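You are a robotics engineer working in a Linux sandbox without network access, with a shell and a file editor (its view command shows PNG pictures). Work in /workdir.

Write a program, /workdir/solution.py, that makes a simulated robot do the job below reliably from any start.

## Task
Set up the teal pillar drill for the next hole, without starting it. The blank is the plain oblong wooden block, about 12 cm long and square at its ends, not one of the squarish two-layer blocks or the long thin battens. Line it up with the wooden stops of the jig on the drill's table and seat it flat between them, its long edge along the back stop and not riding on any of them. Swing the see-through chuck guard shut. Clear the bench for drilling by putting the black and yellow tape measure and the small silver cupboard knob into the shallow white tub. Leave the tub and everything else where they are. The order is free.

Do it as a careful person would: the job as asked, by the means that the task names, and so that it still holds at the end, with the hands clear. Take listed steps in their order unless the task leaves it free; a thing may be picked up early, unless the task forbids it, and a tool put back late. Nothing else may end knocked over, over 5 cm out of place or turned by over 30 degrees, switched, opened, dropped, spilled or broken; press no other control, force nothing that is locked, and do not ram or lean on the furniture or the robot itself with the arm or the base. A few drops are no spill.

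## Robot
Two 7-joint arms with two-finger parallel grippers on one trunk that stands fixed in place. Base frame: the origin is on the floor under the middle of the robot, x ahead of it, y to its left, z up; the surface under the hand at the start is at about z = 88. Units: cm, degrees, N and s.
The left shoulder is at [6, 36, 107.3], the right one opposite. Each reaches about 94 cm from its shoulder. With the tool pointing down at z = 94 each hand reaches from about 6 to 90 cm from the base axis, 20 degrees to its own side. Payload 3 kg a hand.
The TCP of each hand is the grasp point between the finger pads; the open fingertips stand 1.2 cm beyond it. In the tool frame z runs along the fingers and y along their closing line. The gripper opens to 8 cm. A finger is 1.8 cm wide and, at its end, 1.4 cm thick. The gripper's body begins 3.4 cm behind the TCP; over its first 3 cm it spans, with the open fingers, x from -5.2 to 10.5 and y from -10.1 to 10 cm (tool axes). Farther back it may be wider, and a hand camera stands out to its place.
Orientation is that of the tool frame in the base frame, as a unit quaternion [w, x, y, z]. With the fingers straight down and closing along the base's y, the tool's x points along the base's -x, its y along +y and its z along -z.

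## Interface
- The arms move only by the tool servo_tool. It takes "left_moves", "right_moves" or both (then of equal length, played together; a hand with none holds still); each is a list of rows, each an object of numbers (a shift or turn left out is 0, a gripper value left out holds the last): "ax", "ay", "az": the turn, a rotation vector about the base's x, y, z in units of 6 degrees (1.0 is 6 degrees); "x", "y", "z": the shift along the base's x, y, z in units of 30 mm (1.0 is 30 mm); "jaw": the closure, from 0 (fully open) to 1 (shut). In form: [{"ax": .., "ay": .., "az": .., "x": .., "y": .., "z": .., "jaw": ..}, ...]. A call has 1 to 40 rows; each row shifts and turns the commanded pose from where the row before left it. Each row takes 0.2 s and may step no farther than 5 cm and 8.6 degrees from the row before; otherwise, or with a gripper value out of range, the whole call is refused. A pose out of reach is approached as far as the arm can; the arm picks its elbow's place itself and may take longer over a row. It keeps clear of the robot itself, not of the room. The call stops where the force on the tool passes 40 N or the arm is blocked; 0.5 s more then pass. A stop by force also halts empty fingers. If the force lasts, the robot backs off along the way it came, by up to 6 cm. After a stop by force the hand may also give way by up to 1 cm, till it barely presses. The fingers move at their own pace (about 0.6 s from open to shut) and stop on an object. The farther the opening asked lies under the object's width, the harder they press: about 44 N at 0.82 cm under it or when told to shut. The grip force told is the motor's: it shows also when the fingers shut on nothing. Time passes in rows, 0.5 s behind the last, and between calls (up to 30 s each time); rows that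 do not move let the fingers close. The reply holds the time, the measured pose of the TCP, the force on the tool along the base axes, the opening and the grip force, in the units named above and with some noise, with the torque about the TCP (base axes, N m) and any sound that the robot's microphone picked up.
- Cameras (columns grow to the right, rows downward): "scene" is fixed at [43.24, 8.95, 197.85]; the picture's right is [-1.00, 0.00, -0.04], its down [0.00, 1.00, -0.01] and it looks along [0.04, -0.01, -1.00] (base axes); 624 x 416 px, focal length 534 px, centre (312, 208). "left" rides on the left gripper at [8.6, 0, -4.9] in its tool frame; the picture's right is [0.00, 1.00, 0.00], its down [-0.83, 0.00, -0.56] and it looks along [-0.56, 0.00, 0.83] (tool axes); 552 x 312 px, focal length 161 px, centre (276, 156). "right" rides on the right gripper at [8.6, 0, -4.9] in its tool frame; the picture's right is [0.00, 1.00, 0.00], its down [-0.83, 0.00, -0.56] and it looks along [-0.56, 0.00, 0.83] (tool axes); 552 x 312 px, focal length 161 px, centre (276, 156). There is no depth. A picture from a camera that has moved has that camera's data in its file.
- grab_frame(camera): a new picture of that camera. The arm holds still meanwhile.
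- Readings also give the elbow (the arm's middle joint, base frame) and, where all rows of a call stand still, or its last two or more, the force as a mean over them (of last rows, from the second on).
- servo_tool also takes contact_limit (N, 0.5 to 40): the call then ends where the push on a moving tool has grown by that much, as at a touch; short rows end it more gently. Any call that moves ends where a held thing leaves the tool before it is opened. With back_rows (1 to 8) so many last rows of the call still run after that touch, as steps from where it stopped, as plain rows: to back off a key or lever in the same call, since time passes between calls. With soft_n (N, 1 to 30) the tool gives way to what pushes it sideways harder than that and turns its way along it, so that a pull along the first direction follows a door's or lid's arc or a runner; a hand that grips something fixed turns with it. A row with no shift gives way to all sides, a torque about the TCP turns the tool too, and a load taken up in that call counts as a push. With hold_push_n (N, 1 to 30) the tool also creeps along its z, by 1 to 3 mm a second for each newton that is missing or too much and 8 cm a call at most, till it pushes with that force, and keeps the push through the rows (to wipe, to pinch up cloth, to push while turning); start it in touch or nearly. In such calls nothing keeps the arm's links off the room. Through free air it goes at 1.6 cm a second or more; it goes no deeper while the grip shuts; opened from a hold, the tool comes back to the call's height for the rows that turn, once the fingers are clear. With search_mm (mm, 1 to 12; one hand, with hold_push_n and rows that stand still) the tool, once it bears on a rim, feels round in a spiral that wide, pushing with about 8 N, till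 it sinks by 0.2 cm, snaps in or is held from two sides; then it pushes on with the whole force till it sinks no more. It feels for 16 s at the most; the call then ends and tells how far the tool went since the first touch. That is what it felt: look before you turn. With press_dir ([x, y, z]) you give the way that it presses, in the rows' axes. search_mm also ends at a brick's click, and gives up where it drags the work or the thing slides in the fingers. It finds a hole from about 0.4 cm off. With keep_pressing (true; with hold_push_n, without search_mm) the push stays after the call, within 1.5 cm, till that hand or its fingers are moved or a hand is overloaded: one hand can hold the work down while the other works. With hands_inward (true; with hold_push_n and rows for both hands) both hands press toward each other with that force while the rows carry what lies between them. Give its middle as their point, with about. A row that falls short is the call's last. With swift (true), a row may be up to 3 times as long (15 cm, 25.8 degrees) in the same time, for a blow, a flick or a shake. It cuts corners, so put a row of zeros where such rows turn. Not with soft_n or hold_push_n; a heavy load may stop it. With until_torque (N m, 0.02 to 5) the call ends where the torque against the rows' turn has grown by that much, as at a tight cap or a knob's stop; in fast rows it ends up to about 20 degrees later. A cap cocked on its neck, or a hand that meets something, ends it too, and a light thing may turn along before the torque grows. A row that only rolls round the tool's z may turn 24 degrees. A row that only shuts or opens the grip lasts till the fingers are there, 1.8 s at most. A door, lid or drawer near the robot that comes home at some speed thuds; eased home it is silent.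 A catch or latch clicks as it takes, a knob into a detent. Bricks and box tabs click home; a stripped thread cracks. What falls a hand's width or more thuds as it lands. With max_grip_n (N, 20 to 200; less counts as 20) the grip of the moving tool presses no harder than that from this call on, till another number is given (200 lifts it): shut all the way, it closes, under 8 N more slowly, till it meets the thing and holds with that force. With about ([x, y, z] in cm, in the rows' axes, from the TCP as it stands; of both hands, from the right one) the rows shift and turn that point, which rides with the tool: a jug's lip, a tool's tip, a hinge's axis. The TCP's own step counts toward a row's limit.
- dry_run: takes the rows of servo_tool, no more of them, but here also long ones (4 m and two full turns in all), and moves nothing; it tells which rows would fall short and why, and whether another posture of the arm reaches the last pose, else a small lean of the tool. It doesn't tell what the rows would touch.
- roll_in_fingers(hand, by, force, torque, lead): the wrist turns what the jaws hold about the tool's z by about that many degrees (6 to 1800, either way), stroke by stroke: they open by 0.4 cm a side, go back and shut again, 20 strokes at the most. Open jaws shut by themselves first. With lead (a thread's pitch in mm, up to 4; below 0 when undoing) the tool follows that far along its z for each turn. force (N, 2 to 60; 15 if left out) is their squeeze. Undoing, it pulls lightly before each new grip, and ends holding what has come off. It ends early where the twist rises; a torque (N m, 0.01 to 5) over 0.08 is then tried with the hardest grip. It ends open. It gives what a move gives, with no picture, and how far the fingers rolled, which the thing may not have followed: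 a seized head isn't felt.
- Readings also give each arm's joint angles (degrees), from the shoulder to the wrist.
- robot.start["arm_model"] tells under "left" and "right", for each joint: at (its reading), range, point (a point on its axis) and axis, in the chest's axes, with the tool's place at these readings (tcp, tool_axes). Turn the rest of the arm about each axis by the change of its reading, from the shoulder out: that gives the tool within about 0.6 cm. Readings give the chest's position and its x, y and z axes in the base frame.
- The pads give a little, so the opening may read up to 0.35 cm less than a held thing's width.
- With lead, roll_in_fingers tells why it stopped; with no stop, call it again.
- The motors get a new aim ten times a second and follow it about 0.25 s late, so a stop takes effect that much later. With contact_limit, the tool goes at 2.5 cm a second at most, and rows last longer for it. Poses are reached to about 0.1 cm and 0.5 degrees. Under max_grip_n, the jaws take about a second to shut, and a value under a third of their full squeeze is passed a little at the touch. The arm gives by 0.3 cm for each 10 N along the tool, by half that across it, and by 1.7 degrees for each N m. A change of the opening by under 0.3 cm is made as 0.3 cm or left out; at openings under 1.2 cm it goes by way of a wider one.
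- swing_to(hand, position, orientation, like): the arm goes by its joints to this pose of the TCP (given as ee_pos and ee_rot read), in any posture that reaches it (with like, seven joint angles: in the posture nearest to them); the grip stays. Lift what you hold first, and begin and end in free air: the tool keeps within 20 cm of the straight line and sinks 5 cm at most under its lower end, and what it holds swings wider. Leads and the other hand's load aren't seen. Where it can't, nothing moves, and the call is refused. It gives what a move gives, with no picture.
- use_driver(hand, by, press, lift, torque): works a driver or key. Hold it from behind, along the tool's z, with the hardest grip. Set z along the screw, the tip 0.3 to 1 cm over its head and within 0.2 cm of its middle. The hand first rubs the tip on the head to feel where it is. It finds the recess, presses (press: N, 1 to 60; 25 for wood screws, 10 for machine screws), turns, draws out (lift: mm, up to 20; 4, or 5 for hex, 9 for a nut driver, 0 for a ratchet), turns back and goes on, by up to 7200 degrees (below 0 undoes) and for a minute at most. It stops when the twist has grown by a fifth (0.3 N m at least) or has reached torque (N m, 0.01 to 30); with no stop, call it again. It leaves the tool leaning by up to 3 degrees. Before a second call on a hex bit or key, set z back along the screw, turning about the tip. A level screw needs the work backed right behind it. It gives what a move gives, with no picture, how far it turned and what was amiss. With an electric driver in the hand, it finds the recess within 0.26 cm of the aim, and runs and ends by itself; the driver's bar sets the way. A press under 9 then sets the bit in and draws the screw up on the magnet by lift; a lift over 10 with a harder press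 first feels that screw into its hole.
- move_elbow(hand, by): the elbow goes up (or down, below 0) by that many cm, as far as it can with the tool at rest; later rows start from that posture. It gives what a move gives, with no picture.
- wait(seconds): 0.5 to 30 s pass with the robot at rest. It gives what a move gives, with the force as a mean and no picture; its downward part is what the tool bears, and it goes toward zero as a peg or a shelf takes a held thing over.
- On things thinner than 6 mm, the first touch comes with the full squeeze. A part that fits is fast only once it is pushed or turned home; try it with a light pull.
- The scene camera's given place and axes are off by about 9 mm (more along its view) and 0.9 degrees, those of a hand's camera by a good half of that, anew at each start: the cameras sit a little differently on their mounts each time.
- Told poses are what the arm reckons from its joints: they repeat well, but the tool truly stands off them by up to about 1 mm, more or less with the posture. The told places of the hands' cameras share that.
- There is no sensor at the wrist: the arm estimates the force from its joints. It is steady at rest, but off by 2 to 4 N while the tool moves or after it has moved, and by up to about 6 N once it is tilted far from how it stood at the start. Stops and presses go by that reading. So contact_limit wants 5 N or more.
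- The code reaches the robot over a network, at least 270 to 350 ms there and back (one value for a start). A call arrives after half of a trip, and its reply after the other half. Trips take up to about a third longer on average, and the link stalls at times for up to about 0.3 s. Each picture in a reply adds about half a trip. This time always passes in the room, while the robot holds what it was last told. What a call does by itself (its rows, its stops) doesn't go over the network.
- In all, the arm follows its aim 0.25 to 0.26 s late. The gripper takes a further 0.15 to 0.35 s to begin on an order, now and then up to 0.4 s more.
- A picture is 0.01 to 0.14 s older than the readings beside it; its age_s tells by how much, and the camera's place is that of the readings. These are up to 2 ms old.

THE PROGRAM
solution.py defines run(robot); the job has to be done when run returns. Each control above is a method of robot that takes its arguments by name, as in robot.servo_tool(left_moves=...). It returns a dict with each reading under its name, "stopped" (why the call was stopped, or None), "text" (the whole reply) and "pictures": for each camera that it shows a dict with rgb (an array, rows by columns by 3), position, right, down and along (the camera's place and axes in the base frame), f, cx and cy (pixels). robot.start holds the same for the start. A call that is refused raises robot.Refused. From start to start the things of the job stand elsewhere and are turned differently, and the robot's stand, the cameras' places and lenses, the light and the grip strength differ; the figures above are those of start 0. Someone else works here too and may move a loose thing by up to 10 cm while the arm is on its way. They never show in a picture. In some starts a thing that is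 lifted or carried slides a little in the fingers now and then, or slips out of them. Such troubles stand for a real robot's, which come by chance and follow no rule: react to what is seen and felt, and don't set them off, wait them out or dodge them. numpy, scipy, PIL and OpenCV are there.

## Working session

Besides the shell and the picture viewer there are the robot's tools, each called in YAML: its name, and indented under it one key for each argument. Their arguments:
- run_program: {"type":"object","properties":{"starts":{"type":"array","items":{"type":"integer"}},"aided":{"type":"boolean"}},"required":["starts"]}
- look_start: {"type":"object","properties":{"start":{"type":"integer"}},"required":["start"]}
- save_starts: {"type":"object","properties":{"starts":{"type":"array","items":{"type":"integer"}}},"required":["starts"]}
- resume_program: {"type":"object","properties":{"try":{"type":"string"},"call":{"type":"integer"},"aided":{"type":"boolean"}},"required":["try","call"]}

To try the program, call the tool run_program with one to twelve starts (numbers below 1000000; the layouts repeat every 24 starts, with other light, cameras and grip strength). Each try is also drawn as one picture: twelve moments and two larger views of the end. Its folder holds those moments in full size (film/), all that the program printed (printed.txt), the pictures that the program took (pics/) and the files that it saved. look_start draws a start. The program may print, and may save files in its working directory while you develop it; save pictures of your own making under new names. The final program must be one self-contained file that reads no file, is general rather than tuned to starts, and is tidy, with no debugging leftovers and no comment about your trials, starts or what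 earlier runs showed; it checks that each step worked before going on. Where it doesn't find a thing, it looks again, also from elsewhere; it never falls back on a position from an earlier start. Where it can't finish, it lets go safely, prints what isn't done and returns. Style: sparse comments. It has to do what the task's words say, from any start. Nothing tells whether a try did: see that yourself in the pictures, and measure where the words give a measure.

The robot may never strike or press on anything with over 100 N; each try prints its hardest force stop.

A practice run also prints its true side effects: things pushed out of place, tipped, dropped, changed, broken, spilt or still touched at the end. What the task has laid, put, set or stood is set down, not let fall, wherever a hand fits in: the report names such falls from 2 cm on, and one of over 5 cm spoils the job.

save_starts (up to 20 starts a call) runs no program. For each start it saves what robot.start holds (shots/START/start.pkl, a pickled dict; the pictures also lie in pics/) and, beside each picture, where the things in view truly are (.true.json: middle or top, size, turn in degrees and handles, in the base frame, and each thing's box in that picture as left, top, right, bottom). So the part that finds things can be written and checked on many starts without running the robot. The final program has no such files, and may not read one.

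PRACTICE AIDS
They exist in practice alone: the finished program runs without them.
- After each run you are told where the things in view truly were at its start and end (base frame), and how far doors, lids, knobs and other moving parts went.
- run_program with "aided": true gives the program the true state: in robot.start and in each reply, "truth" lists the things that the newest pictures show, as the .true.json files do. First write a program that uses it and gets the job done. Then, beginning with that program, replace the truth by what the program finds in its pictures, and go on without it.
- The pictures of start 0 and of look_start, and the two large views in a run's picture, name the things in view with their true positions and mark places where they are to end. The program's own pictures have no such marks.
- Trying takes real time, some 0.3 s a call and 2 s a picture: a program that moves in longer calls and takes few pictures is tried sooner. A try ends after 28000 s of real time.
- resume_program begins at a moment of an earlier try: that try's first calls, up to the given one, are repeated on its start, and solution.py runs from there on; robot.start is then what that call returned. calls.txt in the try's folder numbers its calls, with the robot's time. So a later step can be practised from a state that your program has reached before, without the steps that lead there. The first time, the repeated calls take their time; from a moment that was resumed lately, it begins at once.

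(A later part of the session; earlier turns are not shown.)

```bash
cd /workdir && cat src/2_arm.py src/3_paths.py
```

```text
# ---------------------------------------------------------------- arms

@dataclass
class Option:
    """A straight-legged tool path that starts in free air."""
    cost: float
    keys: list
    detail: object = None
    first: np.ndarray = None
    last: np.ndarray = None


class Arm:
    STRETCH = 71.3
    LEVERS = np.array([60, 60, 40, 45, 20, 22, 12])
    LINK_RADII = np.array([7.5, 7.5, 7.5, 7.5, 7.0, 6.5, 6.0, 6.0, 5.5, 4.5, 4.5, 4.5, 5.5])

    def __init__(self, side, start):
        model, chest = start["arm_model"][side], shift(*start["chest position"])
        chest[:3, :3] = np.transpose(start["chest axes"])
        self.side = side
        self.zero = np.radians(model["at"])
        self.low, self.high = np.radians(np.array(model["range"]) + [5, -5]).T
        self.high[[3, 5]] = np.minimum(self.high[[3, 5]], np.radians([162, 150]))
        self.low[3] = np.radians(28)
        self.points = apply(chest, model["point"])
        self.axes = np.array(model["axis"]) @ chest[:3, :3].T
        self.axes /= norm(self.axes, axis=1, keepdims=True)
        self.skews = np.cross(np.eye(3), self.axes[:, None])
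        self.tool = chest @ shift(*model["tcp"])
        self.tool[:3, :3] = Rotation.from_matrix(chest[:3, :3] @ np.transpose(model["tool_axes"])).as_matrix()
        self.shoulder = self.points[0]
        self.mirror = 1 if side == "right" else -1
        self.random = np.random.default_rng(0)
        self.load, self.grip, self.rest, self.parked, self.doubt = None, None, None, False, 0.0
        self.read(start)

    def read(self, reply):
        w, x, y, z = reply[f"{self.side}_ee_rot"]
        self.pose = shift(*reply[f"{self.side}_ee_pos"])
        self.pose[:3, :3] = Rotation.from_quat([x, y, z, w]).as_matrix()
        self.joints = np.radians(reply[f"{self.side}_joint angles"])
        self.opening = reply[f"{self.side}_grip_width"]
        self.force = np.array(reply[f"{self.side}_ft_force"])

    def forward(self, joints):
        """Tool poses, and points and directions of the joint axes, for rows of joint angles."""
        count = len(joints)
        rotation, origin = np.tile(np.eye(3), (count, 1, 1)), np.zeros((count, 3))
        points, axes = np.zeros((2, count, 7, 3))
        for i, (angle, skew) in enumerate(zip((joints - self.zero).T[..., None, None], self.skews)):
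            points[:, i], axes[:, i] = rotation @ self.points[i] + origin, rotation @ self.axes[i]
            rotation = rotation @ (np.eye(3) + np.sin(angle) * skew + (1 - np.cos(angle)) * (skew @ skew))
            origin = points[:, i] - rotation @ self.points[i]
        poses = np.tile(np.eye(4), (count, 1, 1))
        poses[:, :3, :3], poses[:, :3, 3] = rotation, origin
        return poses @ self.tool, points, axes

    def inverse(self, targets, joints, rounds):
        """Damped least squares from the given joints; also tells which rows arrived."""
        for _ in range(rounds):
            poses, points, axes = self.forward(joints)
            spin = Rotation.from_matrix(targets[:, :3, :3] @ poses[:, :3, :3].transpose(0, 2, 1)).as_rotvec()
            error = np.c_[targets[:, :3, 3] - poses[:, :3, 3], 25 * spin]
            jacobian = np.concatenate([np.cross(axes, poses[:, None, :3, 3] - points), 25 * axes], axis=2)
            damping = (0.3 + 0.4 * norm(error, axis=1))[:, None, None] ** 2 * np.eye(6)
            step = (jacobian @ np.linalg.solve(jacobian.transpose(0, 2, 1) @ jacobian + damping, error[..., None]))[..., 0]
            step /= np.maximum(1, abs(step).max(axis=1, keepdims=True) / 0.5)
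            joints = np.clip(joints + step, self.low, self.high)
        return joints, norm(error, axis=1) < 0.12

    def stretch(self, poses):
        """Least distance from shoulder to wrist at which these tool poses can be had."""
        span = poses[..., :3, 3] - 20.7 * poses[..., :3, 2] - self.shoulder
        along = (span * poses[..., :3, 2]).sum(axis=-1)
        return np.hypot(along, np.sqrt((span ** 2).sum(axis=-1) - along ** 2 + 1e-9) - 8.8)

    def links(self, points, axes):
        """Sphere centres along the upper arm, the elbow, the forearm and the wrist."""
        shoulder, top, elbow, wrist = points[:, [0, 2, 3, 4]].transpose(1, 0, 2)
        back = axes[:, 4] * np.sign(((elbow - wrist) * axes[:, 4]).sum(axis=1, keepdims=True))
        across = axes[:, 5] * self.mirror
        centres = [shoulder + 0.65 * (top - shoulder), top, elbow + 5 * axes[:, 3], elbow - 5 * axes[:, 3]]
        centres += [wrist + a * back + b * across for a, b in
                    ((35, 0), (28, 0), (21, 2), (0, 0), (-0.5, 8), (5, 9), (11, 8.5), (16, 6.5))]
        offset = np.cross(axes[:, 6], np.cross(points[:, 6] - wrist, axes[:, 6]))
        return np.stack([*centres, wrist + offset / 2], axis=1)

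    def spheres(self, joints, hand):
        poses, points, axes = self.forward(joints)
        centres = np.concatenate([apply(poses, hand[:, :3]), self.links(points, axes)], axis=1)
        return centres, np.r_[hand[:, 3], self.LINK_RADII]

    def effort(self, a, b):
        return norm((a - b) * self.LEVERS, axis=-1)

    def feasible(self, options, stages, hand, origin=None, steps=4, margin=0.25, posed=False, haul=1.0):
        """Yield the options that the arm can follow clear of the solids, best first.

        stages is one list of solids, or one for each pose. With posed, the arm is at the first pose already.
        haul weighs the way between the origin's joints and the path.
        """
        if not options:
            return
        origin = self.joints if origin is None else origin
        paths = subdivide([option.keys for option in options], steps)
        if np.ndim(stages[0][0]) == 0:
            stages = [stages] * paths.shape[1]
        stretch = self.stretch(paths).max(axis=1)
        costs = np.array([option.cost for option in options]) + np.maximum(stretch - 66, 0) * 0.4
        alive, gaps = np.flatnonzero(stretch < self.STRETCH), np.full(len(options), 3.0)
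        for i in range(paths.shape[1])[::-1]:
            points = apply(paths[alive, i], hand[:, :3])
            gaps[alive] = np.minimum(gaps[alive], clearance(points, hand[:, 3], stages[i][1:]))
            above = clearance(points, hand[:, 3], stages[i][:1]) > 0.1
            alive = alive[above & (gaps[alive] > margin)]
        costs += 2.0 / np.maximum(gaps, 0.2)
        alive = alive[np.argsort(costs[alive])]
        for chunk in np.array_split(alive, range(12, len(alive), 12)) if len(alive) else []:
            found = self.postures(paths[chunk], stages, origin, posed, haul)
            for k in sorted(found, key=lambda k: costs[chunk[k]] + found[k][0]):
                cost, first, last = found[k]
                yield replace(options[chunk[k]], cost=costs[chunk[k]] + cost, first=first, last=last)

    def postures(self, paths, stages, origin, posed, haul):
        """For each path that can be followed: a cost and the joint angles at its ends."""
        seeds = origin[None]
        if not posed:
            spread = self.random.normal(size=(23, 7)) * [0.7, 0.5, 0.7, 0.4, 1.1, 0.7, 1.6]
            seeds = np.r_[seeds, origin + 0.4 * spread[:7], np.radians([10, 0, 0, 95, 0, 70, -40]) + spread[7:]]
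        owner = np.repeat(np.arange(len(paths)), len(seeds))
        joints = first = np.clip(np.tile(seeds, (len(paths), 1)), self.low, self.high)
        cost = np.zeros(len(owner))
        for i, solids in enumerate(stages):
            joints, arrived = self.inverse(paths[owner, i], joints, 6 if i or posed else 30)
            if i == 0:
                first = joints
            gap = clearance(self.links(*self.forward(joints)[1:]), self.LINK_RADII, solids)
            slack = np.delete(np.minimum(joints - self.low, self.high - joints), 3, axis=1)
            strain = (np.maximum(0.45 - slack, 0) ** 2).sum(axis=1) * 25 + np.maximum(5 - gap, 0) * 0.8
            keep = arrived & (gap > (0.3 if posed else 1.5))
            owner, joints, first, cost = owner[keep], joints[keep], first[keep], np.maximum(cost, strain)[keep]
            if not len(owner):
                return {}
        elbow_height = self.forward(first)[1][:, 3, 2] - self.shoulder[2]
        cost += haul * self.effort(first, origin) / 40 + np.maximum(8 - elbow_height, 0) * 0.15
        return {owner[k]: (cost[k], first[k], joints[k]) for k in np.argsort(-cost)}


class Route:
    """Finds a way through free air from the arm's joints to the goal's."""

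    def __init__(self, arm, goal, solids, hand):
        self.arm, self.solids, self.hand = arm, solids, hand
        self.ends = np.array([arm.joints, goal])
        self.end_gaps = clearance(*arm.spheres(self.ends, hand), solids)

    def margin(self, joints):
        return np.minimum((self.arm.effort(joints[:, None], self.ends) * 0.06 + self.end_gaps - 0.15).min(axis=1), 1.8)

    def clear(self, joints):
        return clearance(*self.arm.spheres(joints, self.hand), self.solids) > self.margin(joints)

    def advance(self, a, b):
        """The farthest clear point from a towards b, and whether that is b."""
        line = np.linspace(a, b, int(self.arm.effort(a, b) / 1.5) + 2)
        for i in range(1, len(line), 24):
            good = self.clear(line[i:i + 24])
            if not good.all():
                return line[max(i + good.argmin() - 3, 0)], False
        return b, True

    def search(self, count=2500):
        """Corners of a clear way, by two random trees that grow towards each other; None if they don't meet."""
        arm, random, (start, goal) = self.arm, self.arm.random, self.ends
        if self.advance(start, goal)[1]:
            return [start, goal]
        line = start + random.uniform(-0.3, 1.3, (count, 1)).clip(0, 1) * (goal - start)
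        spread = random.uniform(0.1, 1, (count, 1)) * np.linspace(0.4, 2.0, count)[:, None]
        samples = np.clip(line + random.normal(size=(count, 7)) * spread, arm.low, arm.high)
        poses, points = arm.forward(samples)[0], arm.forward(line)[0][:, :3, 3]
        inward = (arm.shoulder - points) * [1, 1, 0] * random.uniform(-0.1, 0.4, (count, 1))
        poses[:, :3, 3] = points + inward + (random.normal(size=(count, 3)) * 10 + [0, 0, 10]) * spread
        samples = arm.inverse(poses, samples, 4)[0]
        trees = [[[start]], [[goal]]]
        for i, target in enumerate(samples[self.clear(samples)]):
            ways = {}
            for k in (i % 2, 1 - i % 2):
                near = trees[k][arm.effort(np.array([way[-1] for way in trees[k]]), target).argmin()]
                target, arrived = self.advance(near[-1], target)
                ways[k] = near + [target]
                trees[k].append(ways[k])
            if arrived:
                return ways[0] + ways[1][-2::-1]

    def dense(self, way):
        lengths = np.r_[0, np.cumsum(self.arm.effort(np.array(way[1:]), way[:-1]))]
        stations = np.linspace(0, lengths[-1], int(np.clip(lengths[-1] / 3.5, 6, 70)))
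        return np.transpose([np.interp(stations, lengths, angles) for angles in np.transpose(way)])

    def corners(self, path):
        """Few points of the path that keep its shape and stay clear, or None."""
        line = np.linspace(path[0], path[-1], len(path))
        error = norm(np.subtract(*(self.arm.forward(joints)[0][:, :3, 3] for joints in (line, path))), axis=1)
        if error.max() < 2.0 and self.advance(path[0], path[-1])[1]:
            return [path[0], path[-1]]
        if len(path) > 2:
            split = np.clip(error.argmax(), 1, len(path) - 2)
            head = self.corners(path[:split + 1])
            tail = head and self.corners(path[split:])
            return tail and head + tail[1:]

    def improve(self, way, risk):
        """Bend a clear way to be short, roomy and low in risk (rows of penalties for tool poses); also gives its cost."""
        arm = self.arm

        def penalties(joints):
            gaps = sphere_gaps(*arm.spheres(joints, self.hand), self.solids)
            slack = np.minimum(joints - arm.low, arm.high - joints)
            return np.c_[4 * np.maximum(self.margin(joints)[:, None] + 0.9 - gaps, 0), 15 * np.maximum(0.12 - slack, 0),
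                         risk(arm.forward(joints)[0])]

        path = self.dense(way)
        for _ in range(6):
            path = self.dense(path)
            steps = np.diff(np.eye(len(path)), axis=0)
            stiffness = np.kron(steps.T @ steps, np.diag(arm.LEVERS ** 2.0)) * 0.5
            for _ in range(5):
                values = penalties((path + 0.004 * np.eye(8, 7, -1)[:, None]).reshape(-1, 7)).reshape(8, len(path), -1)
                slopes = ((values[1:] - values[0]) / 0.004).transpose(1, 0, 2)
                matrix = stiffness + block_diag(*(slopes @ slopes.transpose(0, 2, 1) + 0.01 * np.diag(arm.LEVERS ** 2.0)))
                pull = stiffness @ path.ravel() + (slopes @ values[0, :, :, None]).ravel()
                step = np.linalg.solve(matrix[7:-7, 7:-7], pull[7:-7]).reshape(-1, 7)
                path[1:-1] = np.clip(path[1:-1] - step * min(0.8, 5 / arm.effort(step, 0).max()), arm.low, arm.high)
            way = self.corners(path) or way
        path = self.dense(way)
        poses = arm.forward(path)[0]
        stride = norm(np.gradient(poses[:, :3, 3], axis=0), axis=1) + 0.1 * arm.effort(np.gradient(path, axis=0), 0)
        return way, stride @ (0.3 + norm(risk(poses), axis=1))


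# ---------------------------------------------------------------- tool paths

@dataclass(eq=False)
class Grip:
    """The tool's pose in a thing's frame, the width between the pads and the least that still holds it."""
    cost: float
    pose: np.ndarray
    width: float
    least: float
    inserts: bool = False

    @property
    def opening(self):
        return min(8.0, self.width + 3.0)

    @property
    def parted(self):
        return min(8.0, self.width + 1.3)


def grips(thing):
    length, width, height = thing.size
    if thing.name == "knob":
        return [Grip(abs(tilt) / 15, shift(z=0.1 + abs(tilt) / 130) @ aim(0, tilt), width, 0.7) for tilt in (0, 15, -15, 30, -30)]
    if thing.name == "tape":
        return [Grip(abs(tilt) / 25, aim(0, tilt) @ shift(z=min(0, 2.0 - height / 2)), width, width - 1.2)
                for tilt in (0, 20, -20, 40, -35, 55) if height > 4 or abs(tilt) < 30]
    by_the_end = [Grip(cost, shift(-back, 0, 1.0) @ aim(0, tilt), width, 3.9, True)
                  for cost, back, tilt in ((0, 4.3, 59), (0.3, 4.6, 56), (0.5, 4.0, 62), (1.0, 4.8, 62), (1.5, 4.9, 52))]
    return by_the_end + [Grip(abs(tilt) / 30 + back / 4, shift(-back, 0, 0.6) @ aim(0, tilt), width, 3.9)
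                         for back, tilt in ((0, 0), (0, 20), (0, -20), (3, 0), (-3, 0), (3, 30), (-3, -25), (4, 45))]


def alike_turns(thing):
    return [turn(z=yaw) for yaw in range(0, 360, 20 if thing.name == "knob" else 180)]


def picks(scene, thing, grip):
    """Ways to take a thing. The tape may be met askew, as the closing jaws turn it."""
    skews = (0, 25, -25) if thing.name == "tape" and grip.width < 4 else (0,)
    rolls = (0, 90, 180, 270) if abs(thing.pose[2, 0]) > 0.7 else (0,)
    options = []
    for roll, alike, skew, out in product(rolls, alike_turns(thing), skews, (0, 3)):
        grasp = thing.pose @ turn(x=roll) @ alike @ turn(z=skew) @ grip.pose
        lifted = shift(*(-out * scene.drill[:3, 0] + [0, 0, 4.5])) @ grasp
        options.append(Option(grip.cost + abs(skew) / 6 + out, [grasp @ shift(z=-9), grasp, lifted], grip))
    return options


def nearest(options, pose):
    """The options, with a cost for how far their paths begin from a pose."""
    starts = np.array([option.keys[0] for option in options]).reshape(-1, 4, 4)
    turns = np.degrees(np.arccos(np.clip(((starts[:, :3, :3] * pose[:3, :3]).sum(axis=(1, 2)) - 1) / 2, -1, 1)))
    costs = norm(starts[:, :3, 3] - pose[:3, 3], axis=1) / 15 + turns / 45
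    return [replace(option, cost=option.cost + cost) for option, cost in zip(options, costs)]


def put_path(tool, rise):
    return [shift(z=rise) @ tool, tool, tool @ shift(z=-7)]


def put_downs(thing, grip, places):
    return [Option(cost, put_path(place @ alike @ grip.pose, 4), 0.0) for cost, place in places for alike in alike_turns(thing)]


def free_places(scene, thing):
    """Poses on the bench with room all round, each with a cost."""
    solids, body = scene.solids([thing.name])[1:], thing.spheres()
    yaws = [0] if thing.name == "knob" else range(0, 180, 20)
    poses = np.array([scene.drill @ shift(x, y, BENCH + thing.size[2] / 2) @ turn(z=yaw)
                      for x, y, yaw in product((-28, -24, -20, -14, -7, 0), range(-42, 34, 4), yaws)])
    points = apply(poses, body[:, :3])
    room = clearance(points, body[:, 3], solids)
    inside = apply(inv(scene.drill), points)[..., 0].min(axis=1) - BENCH_EDGE
    costs = norm(poses[:, :3, 3] - thing.middle, axis=1) / 25 + 4 / np.maximum(room, 0.1) + 12 / np.maximum(inside, 0.1)
    return [(costs[i], poses[i]) for i in np.argsort(costs) if min(room[i], inside[i]) > 2]


def tub_paths(scene, thing, grip, hand):
    """Ways to stand a thing in the tub, as low as the hand can go, leaving room for the other."""
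    tub, body = scene.things["tub"], thing.spheres()
    solids = scene.solids([thing.name])[1:]
    spread = {"knob": (3.4, 2.8, 2.0), "tape": (1.6, 2.2, 0.8, 0)}[thing.name]
    options = []
    for yaw in range(0, 360, 20):
        places = [(rank * 0.6, shift(*tub.middle[:2], TUB_FLOOR + thing.size[2] / 2) @ turn(z=yaw + side) @ shift(y=out) @ turn(z=-side))
                  for rank, out in enumerate(spread) for side in range(0, 360 if out else 1, 45)]
        poses = np.array([pose for _, pose in places])
        room = clearance(apply(poses, body[:, :3]), body[:, 3], solids)
        drops = np.arange(0, 1.5, 0.15)
        points = apply(poses @ grip.pose, hand[:, :3]) + (drops[:, None] * [0, 0, 1])[:, None, None]
        fits = clearance(points, hand[:, 3], solids) > 0.3
        for (cost, pose), gap, fit in zip(places, room, fits.T):
            if gap > 0.6 and fit.any():
                drop = drops[fit.argmax()]
                options.append(Option(cost + 2 * drop + 2 / gap, put_path(shift(z=drop) @ pose @ grip.pose, 8), drop))
    return options


@dataclass
class Insertion:
    """The blank's poses in the drill's frame: from the side it comes, leaning to the front by roll."""
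    side: int
    roll: float
    front: float

    def blank(self, x=0.0, y=0.0, z=0.0):
        half, angle = SIZES["blank"][1] / 2, np.radians(self.roll)
        x += half * (np.cos(angle) - np.sin(angle) - 1) + (STOP_TOP - TABLE) / 2 * np.tan(angle)
        z += TABLE + half * (np.cos(angle) + np.sin(angle))
        return shift(x, self.side * y, z) @ turn(y=-self.roll) @ turn(z=-90 * self.side)

    def entry(self):
        return self.blank(-self.front - 3, 13, 3.2)

    def lookout(self):
        return self.blank(-self.front, 9, 2.4)

    def hover(self):
        return self.blank(z=1.7)


def insertions(scene, grip):
    options = []
    for side, roll, front in product((-1, 1), (0, 4, 8, 12), (6, 3)):
        way = Insertion(side, roll, front)
        keys = [scene.drill @ pose @ grip.pose for pose in (way.entry(), way.lookout(), way.hover(), way.blank())]
        options.append(Option(grip.cost + roll / 1.5 + (front < 6) + (side > 0), keys + [keys[-1] @ shift(z=-6), keys[0]], way))
    return options


def guard_pushes(scene, end):
    """Fingertip paths that swing the guard to the end angle, and the guard's angle at each key."""
    angles = np.linspace(scene.guard, end, int(np.ceil((scene.guard - end) / 12)) + 1)
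    frames = np.array([guard_frame(scene.drill, angle) for angle in angles])
    pane, knob = shift(-0.3, -8.5, 119.5), shift(-3.7, -12.5, 118.0)
    options = []
    for first, last, tilt, spin in product((-30, 0, 25, 50, 75, 100), (-60, -30, 0, 30, 60, 80), (50, 65, 80), (0, 90, 180, 270)):
        tips = np.array([aim(lean, tilt, spin) for lean in np.linspace(first, last, len(angles))])
        tips[:, 0, 3] = -abs(tips[:, 0, :3]) @ [0.9, 1.4, 1.2]
        cost = (abs(first) + 2 * abs(last)) / 60 + abs(first - last - (scene.guard - end) / 2) / 60
        for spot in (pane, knob):
            keys = frames @ spot @ tips
            keys = [shift(*(-3 * frames[0, :3, 0])) @ keys[0] @ shift(z=-3), *keys, keys[-1] @ shift(z=-5)]
            options.append(Option(cost + (spot is knob), keys))
    return options, [angles[0], *angles, angles[-1]]


def viewpoints(scene, point, solids, distance=26):
    """Tool poses from which the hand's camera has a free line of sight to a point."""
    options = []
    for azimuth, tilt, spin, extra in product(range(-90, 91, 30), (10, 25, 40, 55), (0, 180), (0, 8)):
        tool = shift(*point) @ turn(z=heading(scene.drill)) @ aim(azimuth, tilt, spin) @ shift(z=-distance - extra) @ inv(CAMERA)
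        sight = np.linspace(point, (tool @ CAMERA)[:3, 3], 30)[5:]
        if clearance(sight, 0.0, solids) > 1.0:
            options.append(Option(abs(azimuth) / 90 + extra / 8, [tool, tool]))
    return options
```

```bash
cd /workdir && cat src/5_job.py
```

```text
# ---------------------------------------------------------------- moving

class Mover:
    """Moves the two arms through the scene."""

    def __init__(self, robot):
        self.robot = robot
        self.arms = [Arm(side, robot.start) for side in ("right", "left")]
        self.scene = Scene()
        self.clicked = False

    def command(self, control, **arguments):
        """Run a control and tell why it stopped early, if it did. A load that is gone is a setback."""
        reply = getattr(self.robot, control)(**arguments)
        self.clicked |= "click" in reply["text"]
        for arm in self.arms:
            arm.read(reply)
        for arm in self.arms:
            if arm.load and (arm.opening < arm.grip.least or "left the tool" in (reply["stopped"] or "")):
                name, arm.load = arm.load.name, None
                self.scene.last_seen[name] = (arm.pose @ inv(arm.grip.pose))[:3, 3]
                raise Setback(f"the {name} slipped out of the fingers")
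        return reply["stopped"]

    def glide(self, arm, *targets, pace=1.5, **options):
        rows, pose = [], arm.pose
        for target in targets:
            move, spin = difference(pose, target)
            count = int(max(norm(move) / pace, norm(spin) / 5)) + 1
            rows += [dict(zip(("x", "y", "z", "ax", "ay", "az"), (np.r_[move / 3, spin / 6] / count).tolist()))] * count
            pose = target
        for i in range(0, len(rows), 40):
            stopped = self.command("servo_tool", **{f"{arm.side}_moves": rows[i:i + 40]}, **options)
            if stopped:
                return stopped

    def reach(self, arm, target, **options):
        """Glide where nothing should be in the way; go back if something is."""
        origin = arm.pose
        stopped = self.glide(arm, target, contact_limit=14, **options)
        if stopped or norm(difference(arm.pose, target)[0]) > 0.6:
            self.glide(arm, origin)
            raise Setback(f"the {arm.side} hand did not get through: {stopped or 'out of reach'}")

    def jaws(self, arm, opening):
        self.command("servo_tool", **{f"{arm.side}_moves": [{"jaw": 1 - opening / 8}] * 3}, max_grip_n=200)

    def other(self, arm):
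        return self.arms[arm is self.arms[0]]

    def solids(self, arm, without=(), planning=False):
        """The scene and the rest of the robot; when planning, with the other arm at its rest."""
        other = self.other(arm)
        centres, radii = other.spheres((other.rest if planning else other.joints)[None], COARSE_HAND)
        return [*self.scene.solids([*without, *([arm.load.name] if arm.load else [])]),
                *(prism(np.eye(4), *box) for box in TRUNK_BOXES),
                prism(shift(*other.shoulder[:2]), -15, 15, -15, 15, 0, 120, 15),
                *(prism(shift(*centre), -r, r, -r, r, -r, r, r) for centre, r in zip(centres[0], radii + 3))]

    def outline(self, arm):
        hand = hand_spheres(arm.opening)
        if arm.load:
            body = arm.load.spheres()
            hand = np.r_[hand, np.c_[apply(inv(arm.grip.pose), body[:, :3]), body[:, 3]]]
        return hand

    def risk(self, arm, poses):
        """A load should travel level, low and away from the bench's edge."""
        if not arm.load:
            return np.zeros((len(poses), 1))
        load = inv(self.scene.drill) @ poses @ inv(arm.grip.pose)
        x, _, z = load[:, :3, 3].T
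        height, inside = z - BENCH - arm.load.size[2] / 2, x - BENCH_EDGE
        return np.c_[0.08 * height, 0.35 * np.maximum(3 + 0.9 * height - inside, 0), np.maximum(5 - inside, 0), 3.5 * load[:, :2, 2]]

    def travel(self, arm, goal):
        route = Route(arm, goal, self.solids(arm), self.outline(arm))
        ways = []
        for _ in range(4):
            way = route.search()
            if way:
                ways.append(route.improve(way, lambda poses: self.risk(arm, poses)) if arm.load or len(way) > 2 else (way, 0))
                if len(way) == 2 or ways[-1][1] < 120:
                    break
        if not ways:
            arm.doubt += 2
            raise Setback(f"no clear way for the {arm.side} arm")
        arm.parked = False
        for corner in min(ways, key=lambda way: way[1])[0][1:]:
            count = int(np.degrees(abs(corner - arm.joints) * [1, 1, 1, 1, 0.7, 0.7, 0.4]).max() / 35) + 1
            for step in np.linspace(arm.joints, corner, count + 1)[1:]:
                pose = arm.forward(step[None])[0][0]
                x, y, z, w = Rotation.from_matrix(pose[:3, :3]).as_quat().tolist()
                try:
                    stopped = self.command("swing_to", hand=arm.side, position=pose[:3, 3].tolist(),
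                                           orientation=[w, x, y, z], like=np.degrees(step).tolist())
                except self.robot.Refused:
                    way = arm.forward(np.linspace(arm.joints, step, 6)[1:])[0]
                    stopped = self.glide(arm, *way, contact_limit=20) or norm(difference(arm.pose, pose)[0]) > 1 and "out of reach"
                if stopped:
                    arm.doubt += 2
                    raise Setback(f"the {arm.side} arm did not get through: {stopped}")

    def choose_rests(self):
        """Postures folded up beside the shoulders, away from the bench and from each other."""
        postures = np.radians([[angle, -30, 0, 115, 0, 95, 0] for angle in (-75, -60, -45, -30, -15, 0, 20)])
        for arm in self.arms:
            gaps = clearance(*arm.spheres(postures, hand_spheres(8)), self.scene.solids())
            arm.rest = postures[np.minimum(gaps, 10).argmax()]

    def park(self, arm):
        if not arm.parked:
            self.travel(arm, arm.rest)
            arm.parked = True

    def begin(self, arm, option, opening=None):
        """Bring the arm to the first pose of a path."""
        self.park(self.other(arm))
        if opening is not None and abs(arm.opening - opening) > 0.3:
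            self.jaws(arm, opening)
        self.travel(arm, option.first)

    def first(self, arm, options, opening, without=(), **settings):
        """The best of the options that the arm can follow, or None."""
        return next(arm.feasible(options, self.solids(arm, without, planning=True), hand_spheres(opening), **settings), None)

    def from_here(self, arm, options, opening, without=()):
        """The best of the options that begin about where the hand is, or None."""
        gaps = [[norm(part) for part in difference(arm.pose, option.keys[0])] for option in options]
        options = [replace(option, cost=option.cost + move / 2 + spin / 5, keys=[arm.pose, *option.keys])
                   for option, (move, spin) in zip(options, gaps) if move < 3 and spin < 25]
        return self.first(arm, options, opening, without, posed=True, margin=0.1)


# ---------------------------------------------------------------- the job

class Job(Mover):
    def __init__(self, robot):
        super().__init__(robot)
        self.sight = Sight(robot, self.scene, self.arms)

    def inspect(self, point, arms=None, distance=26):
        """Look at a point from close by; tells which things were seen."""
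        options = viewpoints(self.scene, point, self.scene.solids(), distance)
        found = [(self.first(arm, options, 8, steps=1, margin=2.5), arm) for arm in arms or self.arms]
        found = [(option.cost + 2 * arm.parked, arm, option) for option, arm in found if option]
        if not found:
            return set()
        _, arm, option = min(found, key=lambda item: item[0])
        self.begin(arm, option)
        return self.sight.look(arm.side, "scene")

    def survey(self):
        self.sight.begin()
        self.choose_rests()
        for arm in self.arms:
            self.park(arm)
        self.sight.look("scene")
        for arm in self.arms:
            self.inspect(apply(self.scene.drill, [(-10, -4, TABLE)])[0], [arm])

    def search(self, name):
        for x, y in ((-22, -5), (-10, -30), (-15, -50), (-3, 0), (-20, 22), (10, -25)):
            if name in self.scene.things:
                return
            self.inspect(apply(self.scene.drill, [(x, y, TABLE + 3 if y == 0 else BENCH + 7)])[0])
        if name not in self.scene.things:
            raise Setback(f"the {name} was not found")

    def deliveries(self, thing, grip):
        if thing.name == "blank":
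            return insertions(self.scene, grip) if grip.inserts else []
        return tub_paths(self.scene, thing, grip, hand_spheres(grip.parted))

    def plan(self, name):
        """An arm, its pick, and the place to set the thing down if it has to be taken anew."""
        thing, takes, gives, plans = self.scene.things[name], [], [], []
        for arm, grip in product(self.arms, grips(thing)):
            deliveries = self.deliveries(thing, grip)
            give = self.first(arm, deliveries, grip.parted, [name], origin=arm.rest, haul=0.3)
            options = picks(self.scene, thing, grip)
            if give and name == "blank":
                take = self.first(arm, nearest(options, give.keys[0]), grip.opening, [name], origin=give.first, haul=2.5)
            else:
                take = self.first(arm, options, grip.opening, [name], origin=arm.rest, haul=0.3)
            takes += [(take.cost + arm.doubt, arm, take)] if take else []
            gives += [(give.cost + arm.doubt, arm, grip, give)] if give else []
            if take and give and name != "blank":
                give = self.first(arm, nearest(deliveries, take.keys[-1]), grip.parted, [name], origin=take.last, haul=2.5)
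            if take and give:
                plans.append((take.cost + give.cost + arm.doubt, arm, take, None))
        takes, gives = (sorted(items, key=lambda item: item[0]) for items in (takes, gives))
        if takes and (not plans or name == "blank"):
            plans += [plan for _, *give in gives[:2] for plan in islice(self.relays(thing, takes[:6], *give), 6)]
        return min(plans, key=lambda plan: plan[0])[1:] if plans else None

    def relays(self, thing, takes, second, grip, give):
        """Plans that set the thing down where the second arm can take it with the grip that delivers it."""
        options = [replace(option, cost=cost + option.cost, detail=place) for cost, place in free_places(self.scene, thing)
                   for option in picks(self.scene, replace(thing, pose=place), grip) if option.cost == grip.cost]
        solids = self.solids(second, [thing.name], planning=True)
        retakes = second.feasible(nearest(options, give.keys[0]), solids, hand_spheres(grip.opening),
                                  origin=give.first, margin=1.0, haul=2.5)
        for retake in islice(retakes, 24):
            plans = []
            for cost, arm, take in takes:
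                options = put_downs(thing, take.detail, [(0, retake.detail)])
                put = self.first(arm, options, take.detail.parted, [thing.name], origin=take.last, haul=2.0)
                plans += [(cost + put.cost + retake.cost + give.cost + second.doubt, arm, take, retake.detail)] if put else []
            if plans:
                yield min(plans, key=lambda plan: plan[0])

    def pick(self, arm, name, option):
        grip = option.detail
        self.begin(arm, option, grip.opening)
        retreat = arm.pose
        try:
            for back, cameras in ((9, [arm.side, "scene"]), (4.5, [arm.side])):
                options = picks(self.scene, self.scene.things[name], grip) if name in self.sight.look(*cameras) else []
                options = [replace(option, keys=[option.keys[1] @ shift(z=-back), *option.keys[1:]]) for option in options]
                option = self.from_here(arm, options, grip.opening, [name])
                if not option:
                    raise Setback(f"the {name} is not where it was")
                _, near, grasp, lifted = option.keys
                self.glide(arm, near, contact_limit=14)
                self.reach(arm, grasp @ shift(z=4.5 - back))
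            self.jaws(arm, 0)
            if not grip.least < arm.opening < grip.width + 0.6:
                self.jaws(arm, grip.opening)
                raise Setback(f"the {name} is not properly between the fingers")
        except Setback:
            self.glide(arm, retreat, contact_limit=14)
            raise
        arm.load, arm.grip = self.scene.things.pop(name), grip
        self.glide(arm, lifted, pace=1.0)

    def release(self, arm, away):
        thing, arm.load = replace(arm.load, pose=arm.pose @ inv(arm.grip.pose)), None
        self.scene.things[thing.name] = thing
        self.jaws(arm, arm.grip.parted)
        self.glide(arm, away, pace=1.0)
        self.sight.look(arm.side)

    def put(self, arm, paths):
        """Set the load down by one of the paths, which are made anew after each look."""
        for _ in range(4):
            option = self.first(arm, nearest(paths(), arm.pose), arm.grip.parted, haul=2.5)
            if not option:
                break
            self.begin(arm, option)
            self.sight.look(arm.side, "scene")
            option = self.from_here(arm, paths(), arm.grip.parted)
            if option:
                _, above, down, away = option.keys
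                if not self.glide(arm, above, shift(z=2.5) @ down, contact_limit=7, pace=1.0):
                    self.glide(arm, shift(z=-0.4 if option.detail == 0 else 0) @ down, contact_limit=6, pace=0.25)
                rise = arm.pose[2, 3] - down[2, 3]
                if rise < 1.8:
                    return self.release(arm, shift(z=max(rise, 0)) @ away)
                self.glide(arm, above)
        raise Setback(f"no way to set the {arm.load.name} down")

    def insert(self, arm):
        """Seat the held blank in the jig, steering by the hand's camera."""
        option = self.first(arm, insertions(self.scene, arm.grip), arm.grip.parted, haul=2.0)
        if not option:
            raise Setback("no way into the jig with this grip")
        way = option.detail

        def tool(blank):
            return self.scene.drill @ blank @ arm.grip.pose

        def measure(*ahead):
            arm.grip = replace(arm.grip, pose=self.sight.blank_in_hand(arm))
            path = Option(0, [arm.pose, *map(tool, ahead)])
            if ahead and not self.first(arm, [path], arm.grip.parted, posed=True, margin=0.05):
                raise Setback("the blank has shifted too far in the fingers")
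            return inv(self.scene.drill) @ arm.pose @ inv(arm.grip.pose)

        self.begin(arm, option)
        way_out, stations = [], [way.lookout(), way.hover(), way.blank()]
        try:
            for i in range(2):
                way_out.insert(0, arm.pose)
                measure(*stations[i:])
                self.reach(arm, tool(stations[i]))
            way_out.insert(0, arm.pose)
            for x, y in ((0, 0), (0, 0), (0, 0.25), (0.25, 0), (-0.25, 0), (0, -0.25)):
                measure(way.blank())
                self.glide(arm, tool(way.blank(x, y, 1.45)), pace=0.3, contact_limit=10)
                self.glide(arm, tool(way.blank(x, y, -0.1)), pace=0.2, contact_limit=7)
                if apply(inv(way.blank()) @ measure(), [(-6, 0, 0), (6, 0, 0)])[:, 2].max() < 0.55:
                    self.glide(arm, shift(*self.scene.drill[:3, 0] * 0.3) @ arm.pose, pace=0.1, contact_limit=5)
                    self.release(arm, arm.pose @ shift(z=-6))
                    self.glide(arm, way_out[-1], contact_limit=14)
                    return
                self.glide(arm, shift(z=way_out[0][2, 3] - arm.pose[2, 3]) @ arm.pose, pace=0.5)
            raise Setback("the blank does not go into the jig")
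        except Setback:
            if not arm.load:
                self.jaws(arm, arm.grip.parted)
                way_out = [arm.pose @ shift(z=-6)]
            self.glide(arm, *way_out, contact_limit=14)
            raise

    def move(self, name, arm, take, place):
        self.pick(arm, name, take)
        if place is not None:
            self.put(arm, lambda: put_downs(arm.load, arm.grip, [(0, place)]))
        elif name == "blank":
            self.insert(arm)
        else:
            self.put(arm, lambda: self.deliveries(arm.load, arm.grip))

    def swing_guard(self):
        for end in [0] + [angle for angle in (25, 45, 60) if angle < self.scene.guard - 12]:
            options, angles = guard_pushes(self.scene, end)
            found = []
            for arm in self.arms:
                solids = self.solids(arm, ["guard"], planning=True)
                stages = [solids + [prism(guard_frame(self.scene.drill, angle), *box) for box in GUARD_BOXES] for angle in angles]
                option = next(arm.feasible(options, stages, hand_spheres(0), steps=1), None)
                found += [(option.cost + arm.doubt, arm, option)] if option else []
            if found:
                break
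        else:
            raise Setback("the guard is out of reach")
        _, arm, option = min(found, key=lambda item: item[0])
        self.begin(arm, option, 0)
        *arc, last, _ = option.keys
        self.clicked = False
        self.glide(arm, *arc, shift(*self.scene.drill[:3, 0] * -0.7) @ last, contact_limit=12, pace=0.8)
        if end == 0 and norm(difference(arm.pose, last)[0]) < 2.5:
            self.press_home(arm)
        self.glide(arm, arm.pose @ shift(z=-5))
        self.sight.look(arm.side, "scene")

    def press_home(self, arm):
        """Ease the guard on, a little harder after each stop, till its catch clicks."""
        limit = 12
        for _ in range(10):
            if self.clicked or limit > 32:
                return
            if self.glide(arm, shift(*self.scene.drill[:3, 0] * 0.3) @ arm.pose, contact_limit=limit, pace=0.08):
                limit += 10

    def undone(self):
        steps = {"blank": self.scene.seated(), "knob": self.scene.in_tub("knob"), "tape": self.scene.in_tub("tape"),
                 "guard": self.scene.guard < 4}
        return [name for name, done in steps.items() if not done]

    def advance(self, names):
        """Do the first of these steps that can be done now."""
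        for name in names:
            if name == "guard":
                if len(names) == 1 or "blank" not in names:
                    return self.swing_guard()
                continue
            for needed in [name] + ["tub"] * (name != "blank"):
                self.search(needed)
            plan = self.plan(name)
            if plan:
                return self.move(name, *plan)
        raise Setback("no way was found for: " + ", ".join(names))

    def free_hands(self):
        for arm in self.arms:
            if arm.load:
                arm.load.pose = arm.pose @ inv(arm.grip.pose)
                self.put(arm, lambda: put_downs(arm.load, arm.grip, free_places(self.scene, arm.load)[:60]))

    def work(self):
        self.survey()
        for _ in range(24):
            try:
                self.free_hands()
                if not self.undone():
                    for arm in self.arms:
                        self.park(arm)
                    self.sight.look("scene")
                    if not self.undone():
                        break
                self.advance(self.undone())
            except Setback as setback:
                print("Setback:", setback)
                self.sight.look(*[arm.side for arm in self.arms if not arm.parked], "scene")
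        print("Not done: " + ", ".join(self.undone()) if self.undone() else "The drill is set up.")


def run(robot):
    Job(robot).work()
```

```bash
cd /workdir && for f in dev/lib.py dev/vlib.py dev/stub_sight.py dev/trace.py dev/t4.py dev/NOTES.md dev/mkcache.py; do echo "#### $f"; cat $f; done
```

```text
#### dev/lib.py
import glob,json,pickle,sys
sys.path.insert(0,'/workdir/dev')
for f in sorted(glob.glob('/workdir/src/[0-9]*.py')): exec(compile(open(f).read(),f,'exec'))
from mont import mont
def start_of(i): return pickle.load(open(f'/workdir/shots/{i}/start.pkl','rb'))
def truth_of(i):
    T={}
    for c in ('scene','left','right'):
        for t in json.load(open(f'/workdir/shots/{i}/pics/000_{c}.true.json'))['things']: T.setdefault(t['name'],t)
    return T
def load_pic(path):
    j=json.load(open(path+'.json')); d={k:np.array(v) for k,v in j.items()}; d['rgb']=cv2.imread(path+'.png')[...,::-1].copy(); return d
NAMES={'fixing block':'blank','tape measure':'tape','cupboard knob':'knob','shallow white tub':'tub'}
def true_drill(T): j=T['drill jig']; return shift(*j['top'][:2])@turn(z=j['yaw']+90)
def load_run(folder):
    """list of looks with pictures attached"""
    import os
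    looks=json.load(open(folder+'/looks.json')); files=sorted(f[:-4] for f in glob.glob(folder+'/pics/*.png') if not os.path.basename(f).startswith('000'))
    k=0
    for L in looks:
        L['files']={}
        for n,c in L['pics']:
            if L['kind']=='begin': L['files'][c]=f'{folder}/pics/000_{c}'
            else:
                assert files[k].endswith(c),(files[k],c); L['files'][c]=files[k]; k+=1
        L['T']={t['name']:t for t in L['truth']}
    return looks
#### dev/vlib.py
exec(open('/workdir/dev/lib.py').read())
import time
np.set_printoptions(suppress=True,linewidth=220,precision=2)
def draw(view,shape,pose,im=None,sc=2,col=(255,0,255),probes=False):
    if im is None: im=cv2.resize(view.rgb[...,::-1].astype(np.uint8),None,fx=sc,fy=sc,interpolation=cv2.INTER_CUBIC)
    rel=inv(view.pose)@pose[None]; pts,nn,shown=view.edges(shape,rel); px,x,y,vis=view.locate(pts,0.8)
    for q in px[0][shown[0]&vis[0]]: cv2.circle(im,tuple(np.round((q+.5)*sc-.5).astype(int).tolist()),1,col,-1)
    if probes:
        for pr in shape.probes.values():
            px,x,y,vis=view.locate(apply(rel,pr),1.0)
            for q in px[0][vis[0]]: cv2.circle(im,tuple(np.round((q+.5)*sc-.5).astype(int).tolist()),2,(255,128,0),-1)
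    return im
def make(start):
    arms=[Arm(k,start) for k in('right','left')]; sc=Scene(); return Sight(None,sc,arms),sc,arms
def set_arms(arms,L):
    for a in arms:
        d=L['arms'][a.side]; a.pose=np.array(d['pose']); a.joints=np.array(d['joints']); a.opening=d['opening']
        a.load=d['load'] and Thing(d['load'][0],np.eye(4),tuple(d['load'][1])); a.grip=d['load'] and Grip(0,np.array(d['grip']),4.4,1)
def derr(sc,D): e=inv(D)@sc.drill; return np.r_[e[:2,3],heading(e)]
def truth_things(sc,L,arms):
    held=[a.load.name for a in arms if a.load]
    if 'chuck guard' in L['T']: sc.guard=L['T']['chuck guard']['now']
    for n,k in NAMES.items():
        if n in L['T']: t=L['T'][n]; sc.things[k]=Thing(k,shift(*t['centre'])@turn(z=t['yaw']),SIZES[k]); sc.things[k].t=t
        if k in held: sc.things.pop(k,None)
def replay_true(run):
    """yield calibrated views with the true scene"""
    i=int(run.split('start')[1]); S,sc,arms=make(start_of(i%24)); S.state=np.load(run+'/state.npy'); S.covariance*=1e-6; sc.drill=shift(*S.state[18:20])@turn(z=S.state[20])
    for k,L in enumerate(load_run(run)):
        set_arms(arms,L); truth_things(sc,L,arms)
        for c,f in L['files'].items():
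            v=S.view(c,load_pic(f)); S.prepare(v); v.k=k; yield S,sc,v,L
def crop(v,im,p,r,sc,size=300):
    q=apply(inv(v.pose),[p]); px=v.locate(q,0)[0][0]; R=r*v.focal/norm(q[0])*sc*1.1; c=(px+.5)*sc
    M=np.array([[size/2/R,0,size/2-c[0]*size/2/R],[0,size/2/R,size/2-c[1]*size/2/R]]); return cv2.warpAffine(im,M,(size,size),flags=cv2.INTER_LINEAR)
#### dev/stub_sight.py
# ---------------------------------------------------------------- truth stub
import json
TRUE_NAMES={'fixing block':'blank','tape measure':'tape','cupboard knob':'knob','shallow white tub':'tub'}
class Sight:
    def __init__(self, robot, scene, arms):
        self.robot, self.scene, self.arms, self.log = robot, scene, arms, []
    def learn(self, truth):
        T={t['name']:t for t in truth}; seen=set()
        if 'drill jig' in T: j=T['drill jig']; self.scene.drill=shift(*j['top'][:2])@turn(z=j['yaw']+90)
        if 'chuck guard' in T: self.scene.guard=T['chuck guard']['now']
        held=[a.load.name for a in self.arms if a.load]
        for n,k in TRUE_NAMES.items():
            if n in T:
                t=T[n]; pose=shift(*t['centre'])@turn(z=0 if k in('knob','tub') else t['yaw']); size=SIZES[k]
                if k=='tape' and t['foot_top_z'][1]-t['foot_top_z'][0]<4.5: size=(7.0,6.7,3.2)
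                if k in held: self.held=pose; continue
                self.scene.things[k]=Thing(k,pose,size); seen.add(k)
        return seen
    def note(self, kind, replies):
        if getattr(self.robot,'fake',False) is True: return
        self.log.append(dict(kind=kind,pics=[(r.get('call',0),c) for r in replies for c in r['pictures']],
            truth=list({t['name']:t for r in replies for t in r['truth']}.values()),
            arms={a.side:dict(pose=a.pose.tolist(),joints=a.joints.tolist(),opening=a.opening,load=a.load and [a.load.name,list(a.load.size)],grip=a.load and a.grip.pose.tolist()) for a in self.arms}))
        with open('looks.json','w') as f: json.dump(self.log,f)
    def begin(self):
        self.note('begin',[self.robot.start]); self.learn(self.robot.start['truth'])
        assert self.scene.drill is not None
    def look(self,*cameras,kind='look'):
        replies=[self.robot.grab_frame(camera=c) for c in cameras]; self.note(kind,replies)
        return self.learn([t for r in replies for t in r['truth']])
    def blank_in_hand(self,arm):
        self.look(arm.side,kind='hand'); pose=arm.pose@inv(arm.grip.pose)
        print('   in hand off',(inv(pose)@self.held)[:3,3].round(2),'drill frame',(inv(self.scene.drill)@self.held)[:3,3].round(2))
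        pose[:3,3]=self.held[:3,3]
        return inv(pose)@arm.pose


#### dev/trace.py


import time as _time
def _trace():
    command = Mover.command
    def traced(self, control, **a):
        r = command(self, control, **a)
        arm = next((x for x in self.arms if x.side == a.get('hand') or x.side + '_moves' in a), None)
        if arm is not None and self.scene.drill is not None:
            extra = ''
            if control == 'swing_to':
                extra = f"dq {abs(np.degrees(arm.joints) - a['like']).max():.0f}"
            elif control == 'servo_tool':
                extra = f"lim {a.get('contact_limit')} rows {len(a[arm.side + '_moves'])}"
            heard = [self.robot.last.get('heard')] * ('heard' in self.robot.last) + [l for l in self.robot.last_text.split('\n') if 'sound' in l.lower() or 'hear' in l.lower()] if hasattr(self.robot, 'last_text') else ''
            print(f"  {self.robot.n:3d} {control[:5]} {arm.side[0]} {(inv(self.scene.drill) @ arm.pose)[:3, 3].round(2)} w {arm.opening:.2f}/{self.robot.last[arm.side + '_grip_force']:.0f} F {arm.force.round(0)} {extra} {r or ''} {heard or ''}")
        return r
    Mover.command = traced
    for name in ('survey', 'plan', 'pick', 'put', 'insert', 'swing_guard', 'park', 'inspect', 'release', 'nudge', 'lay_askew'):
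        def wrap(f, name=name):
            def g(self, *a, **k):
                if not (name == 'park' and a[0].parked):
                    print(name, *[x.side if isinstance(x, Arm) else x for x in a if isinstance(x, (str, Arm))])
                return f(self, *a, **k)
            return g
        if hasattr(Job, name): setattr(Job, name, wrap(getattr(Job, name)))
_trace()
class _Spy:
    def __init__(s, robot): s._r = robot; s.last_text = ''; s.n = 0; s.last = robot.start
    def __getattr__(s, n):
        v = getattr(s._r, n)
        if n in ('servo_tool', 'swing_to', 'wait', 'grab_frame'):
            def g(**a):
                s.n += 1
                r = v(**a); r['call'] = s.n
                if n != 'grab_frame': s.last_text = r['text']; s.last = r
                return r
            return g
        return v
_run = run
def run(robot):
    import builtins
    np.set_printoptions(suppress=True)
    with open('trace.txt', 'w') as log:
        def both(*a, **k):
            builtins.print(*a, file=log, flush=True)
            if a and str(a[0]).startswith(('Setback', 'Not done', 'The drill', '!')): builtins.print(*a)
        globals()['print'] = both
        _run(_Spy(robot))
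#### dev/t4.py
exec(open('/workdir/dev/vlib.py').read())
for i in map(int,sys.argv[1:]):
    s=start_of(i); S,sc,arms=make(s); T=truth_of(i); D=true_drill(T); t=time.time()
    V=[S.view(c,s['pictures'][c]) for c in ('scene','left','right')]; r=S.find_drill(V)
    for v in V: S.calibrate(v)
    for v in V: v.pose=S.poses(v,S.state)[0]
    line=f'{i:2d}'
    for n,k in NAMES.items():
        th,a,w=S.scan(k,V[:1]); e=(inv(sc.drill)@th.pose)[:3,3]-(inv(D)@shift(*T[n]['centre']))[:3,3]; dy=(heading(th.pose)-T[n]['yaw']+90)%180-90
        line+=f" | {k} {a:.2f} w{w:.1f} "+(f"e{norm(e):.1f}"+(f" y{dy:3.0f}" if k in('blank','tape') else '') if norm(e)<2 else f"WRONG {(inv(sc.drill)@th.pose)[:3,3].round()}")
        if norm(e)>2:
            th,a,w=S.locate(Thing(k,None,SIZES[k]),V[:1],(sc.drill@inv(D)@shift(*T[n]['centre'])@turn(z=T[n]['yaw']))[None],.5); line+=f' true {a:.2f} w{w:.1f}'
    print(line,f'{time.time()-t:.0f}s',flush=True)
#### dev/NOTES.md
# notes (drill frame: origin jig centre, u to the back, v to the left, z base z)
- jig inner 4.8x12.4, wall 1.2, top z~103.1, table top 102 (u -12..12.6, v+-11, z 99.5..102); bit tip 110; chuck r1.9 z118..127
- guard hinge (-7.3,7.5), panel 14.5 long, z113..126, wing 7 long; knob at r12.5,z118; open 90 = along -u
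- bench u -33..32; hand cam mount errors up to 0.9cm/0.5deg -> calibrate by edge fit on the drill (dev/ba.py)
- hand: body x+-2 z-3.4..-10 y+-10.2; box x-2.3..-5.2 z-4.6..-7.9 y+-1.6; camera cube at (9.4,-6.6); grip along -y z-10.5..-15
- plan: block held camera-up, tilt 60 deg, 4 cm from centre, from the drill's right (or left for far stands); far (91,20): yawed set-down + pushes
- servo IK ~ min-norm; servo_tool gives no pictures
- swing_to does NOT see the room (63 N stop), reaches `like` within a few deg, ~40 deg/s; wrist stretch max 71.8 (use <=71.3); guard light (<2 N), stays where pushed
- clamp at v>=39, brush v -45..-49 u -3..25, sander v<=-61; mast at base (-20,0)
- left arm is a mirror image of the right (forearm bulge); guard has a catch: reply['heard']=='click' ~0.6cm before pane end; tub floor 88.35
#### dev/mkcache.py
exec(open('/workdir/dev/t2.py').read().split("if __name__")[0])
import os
for run in sys.argv[1:]:
    i=int(run.split('start')[1]); S,sc,V=calibrated(run,i); np.save(f'{run}/state.npy',S.state)
```

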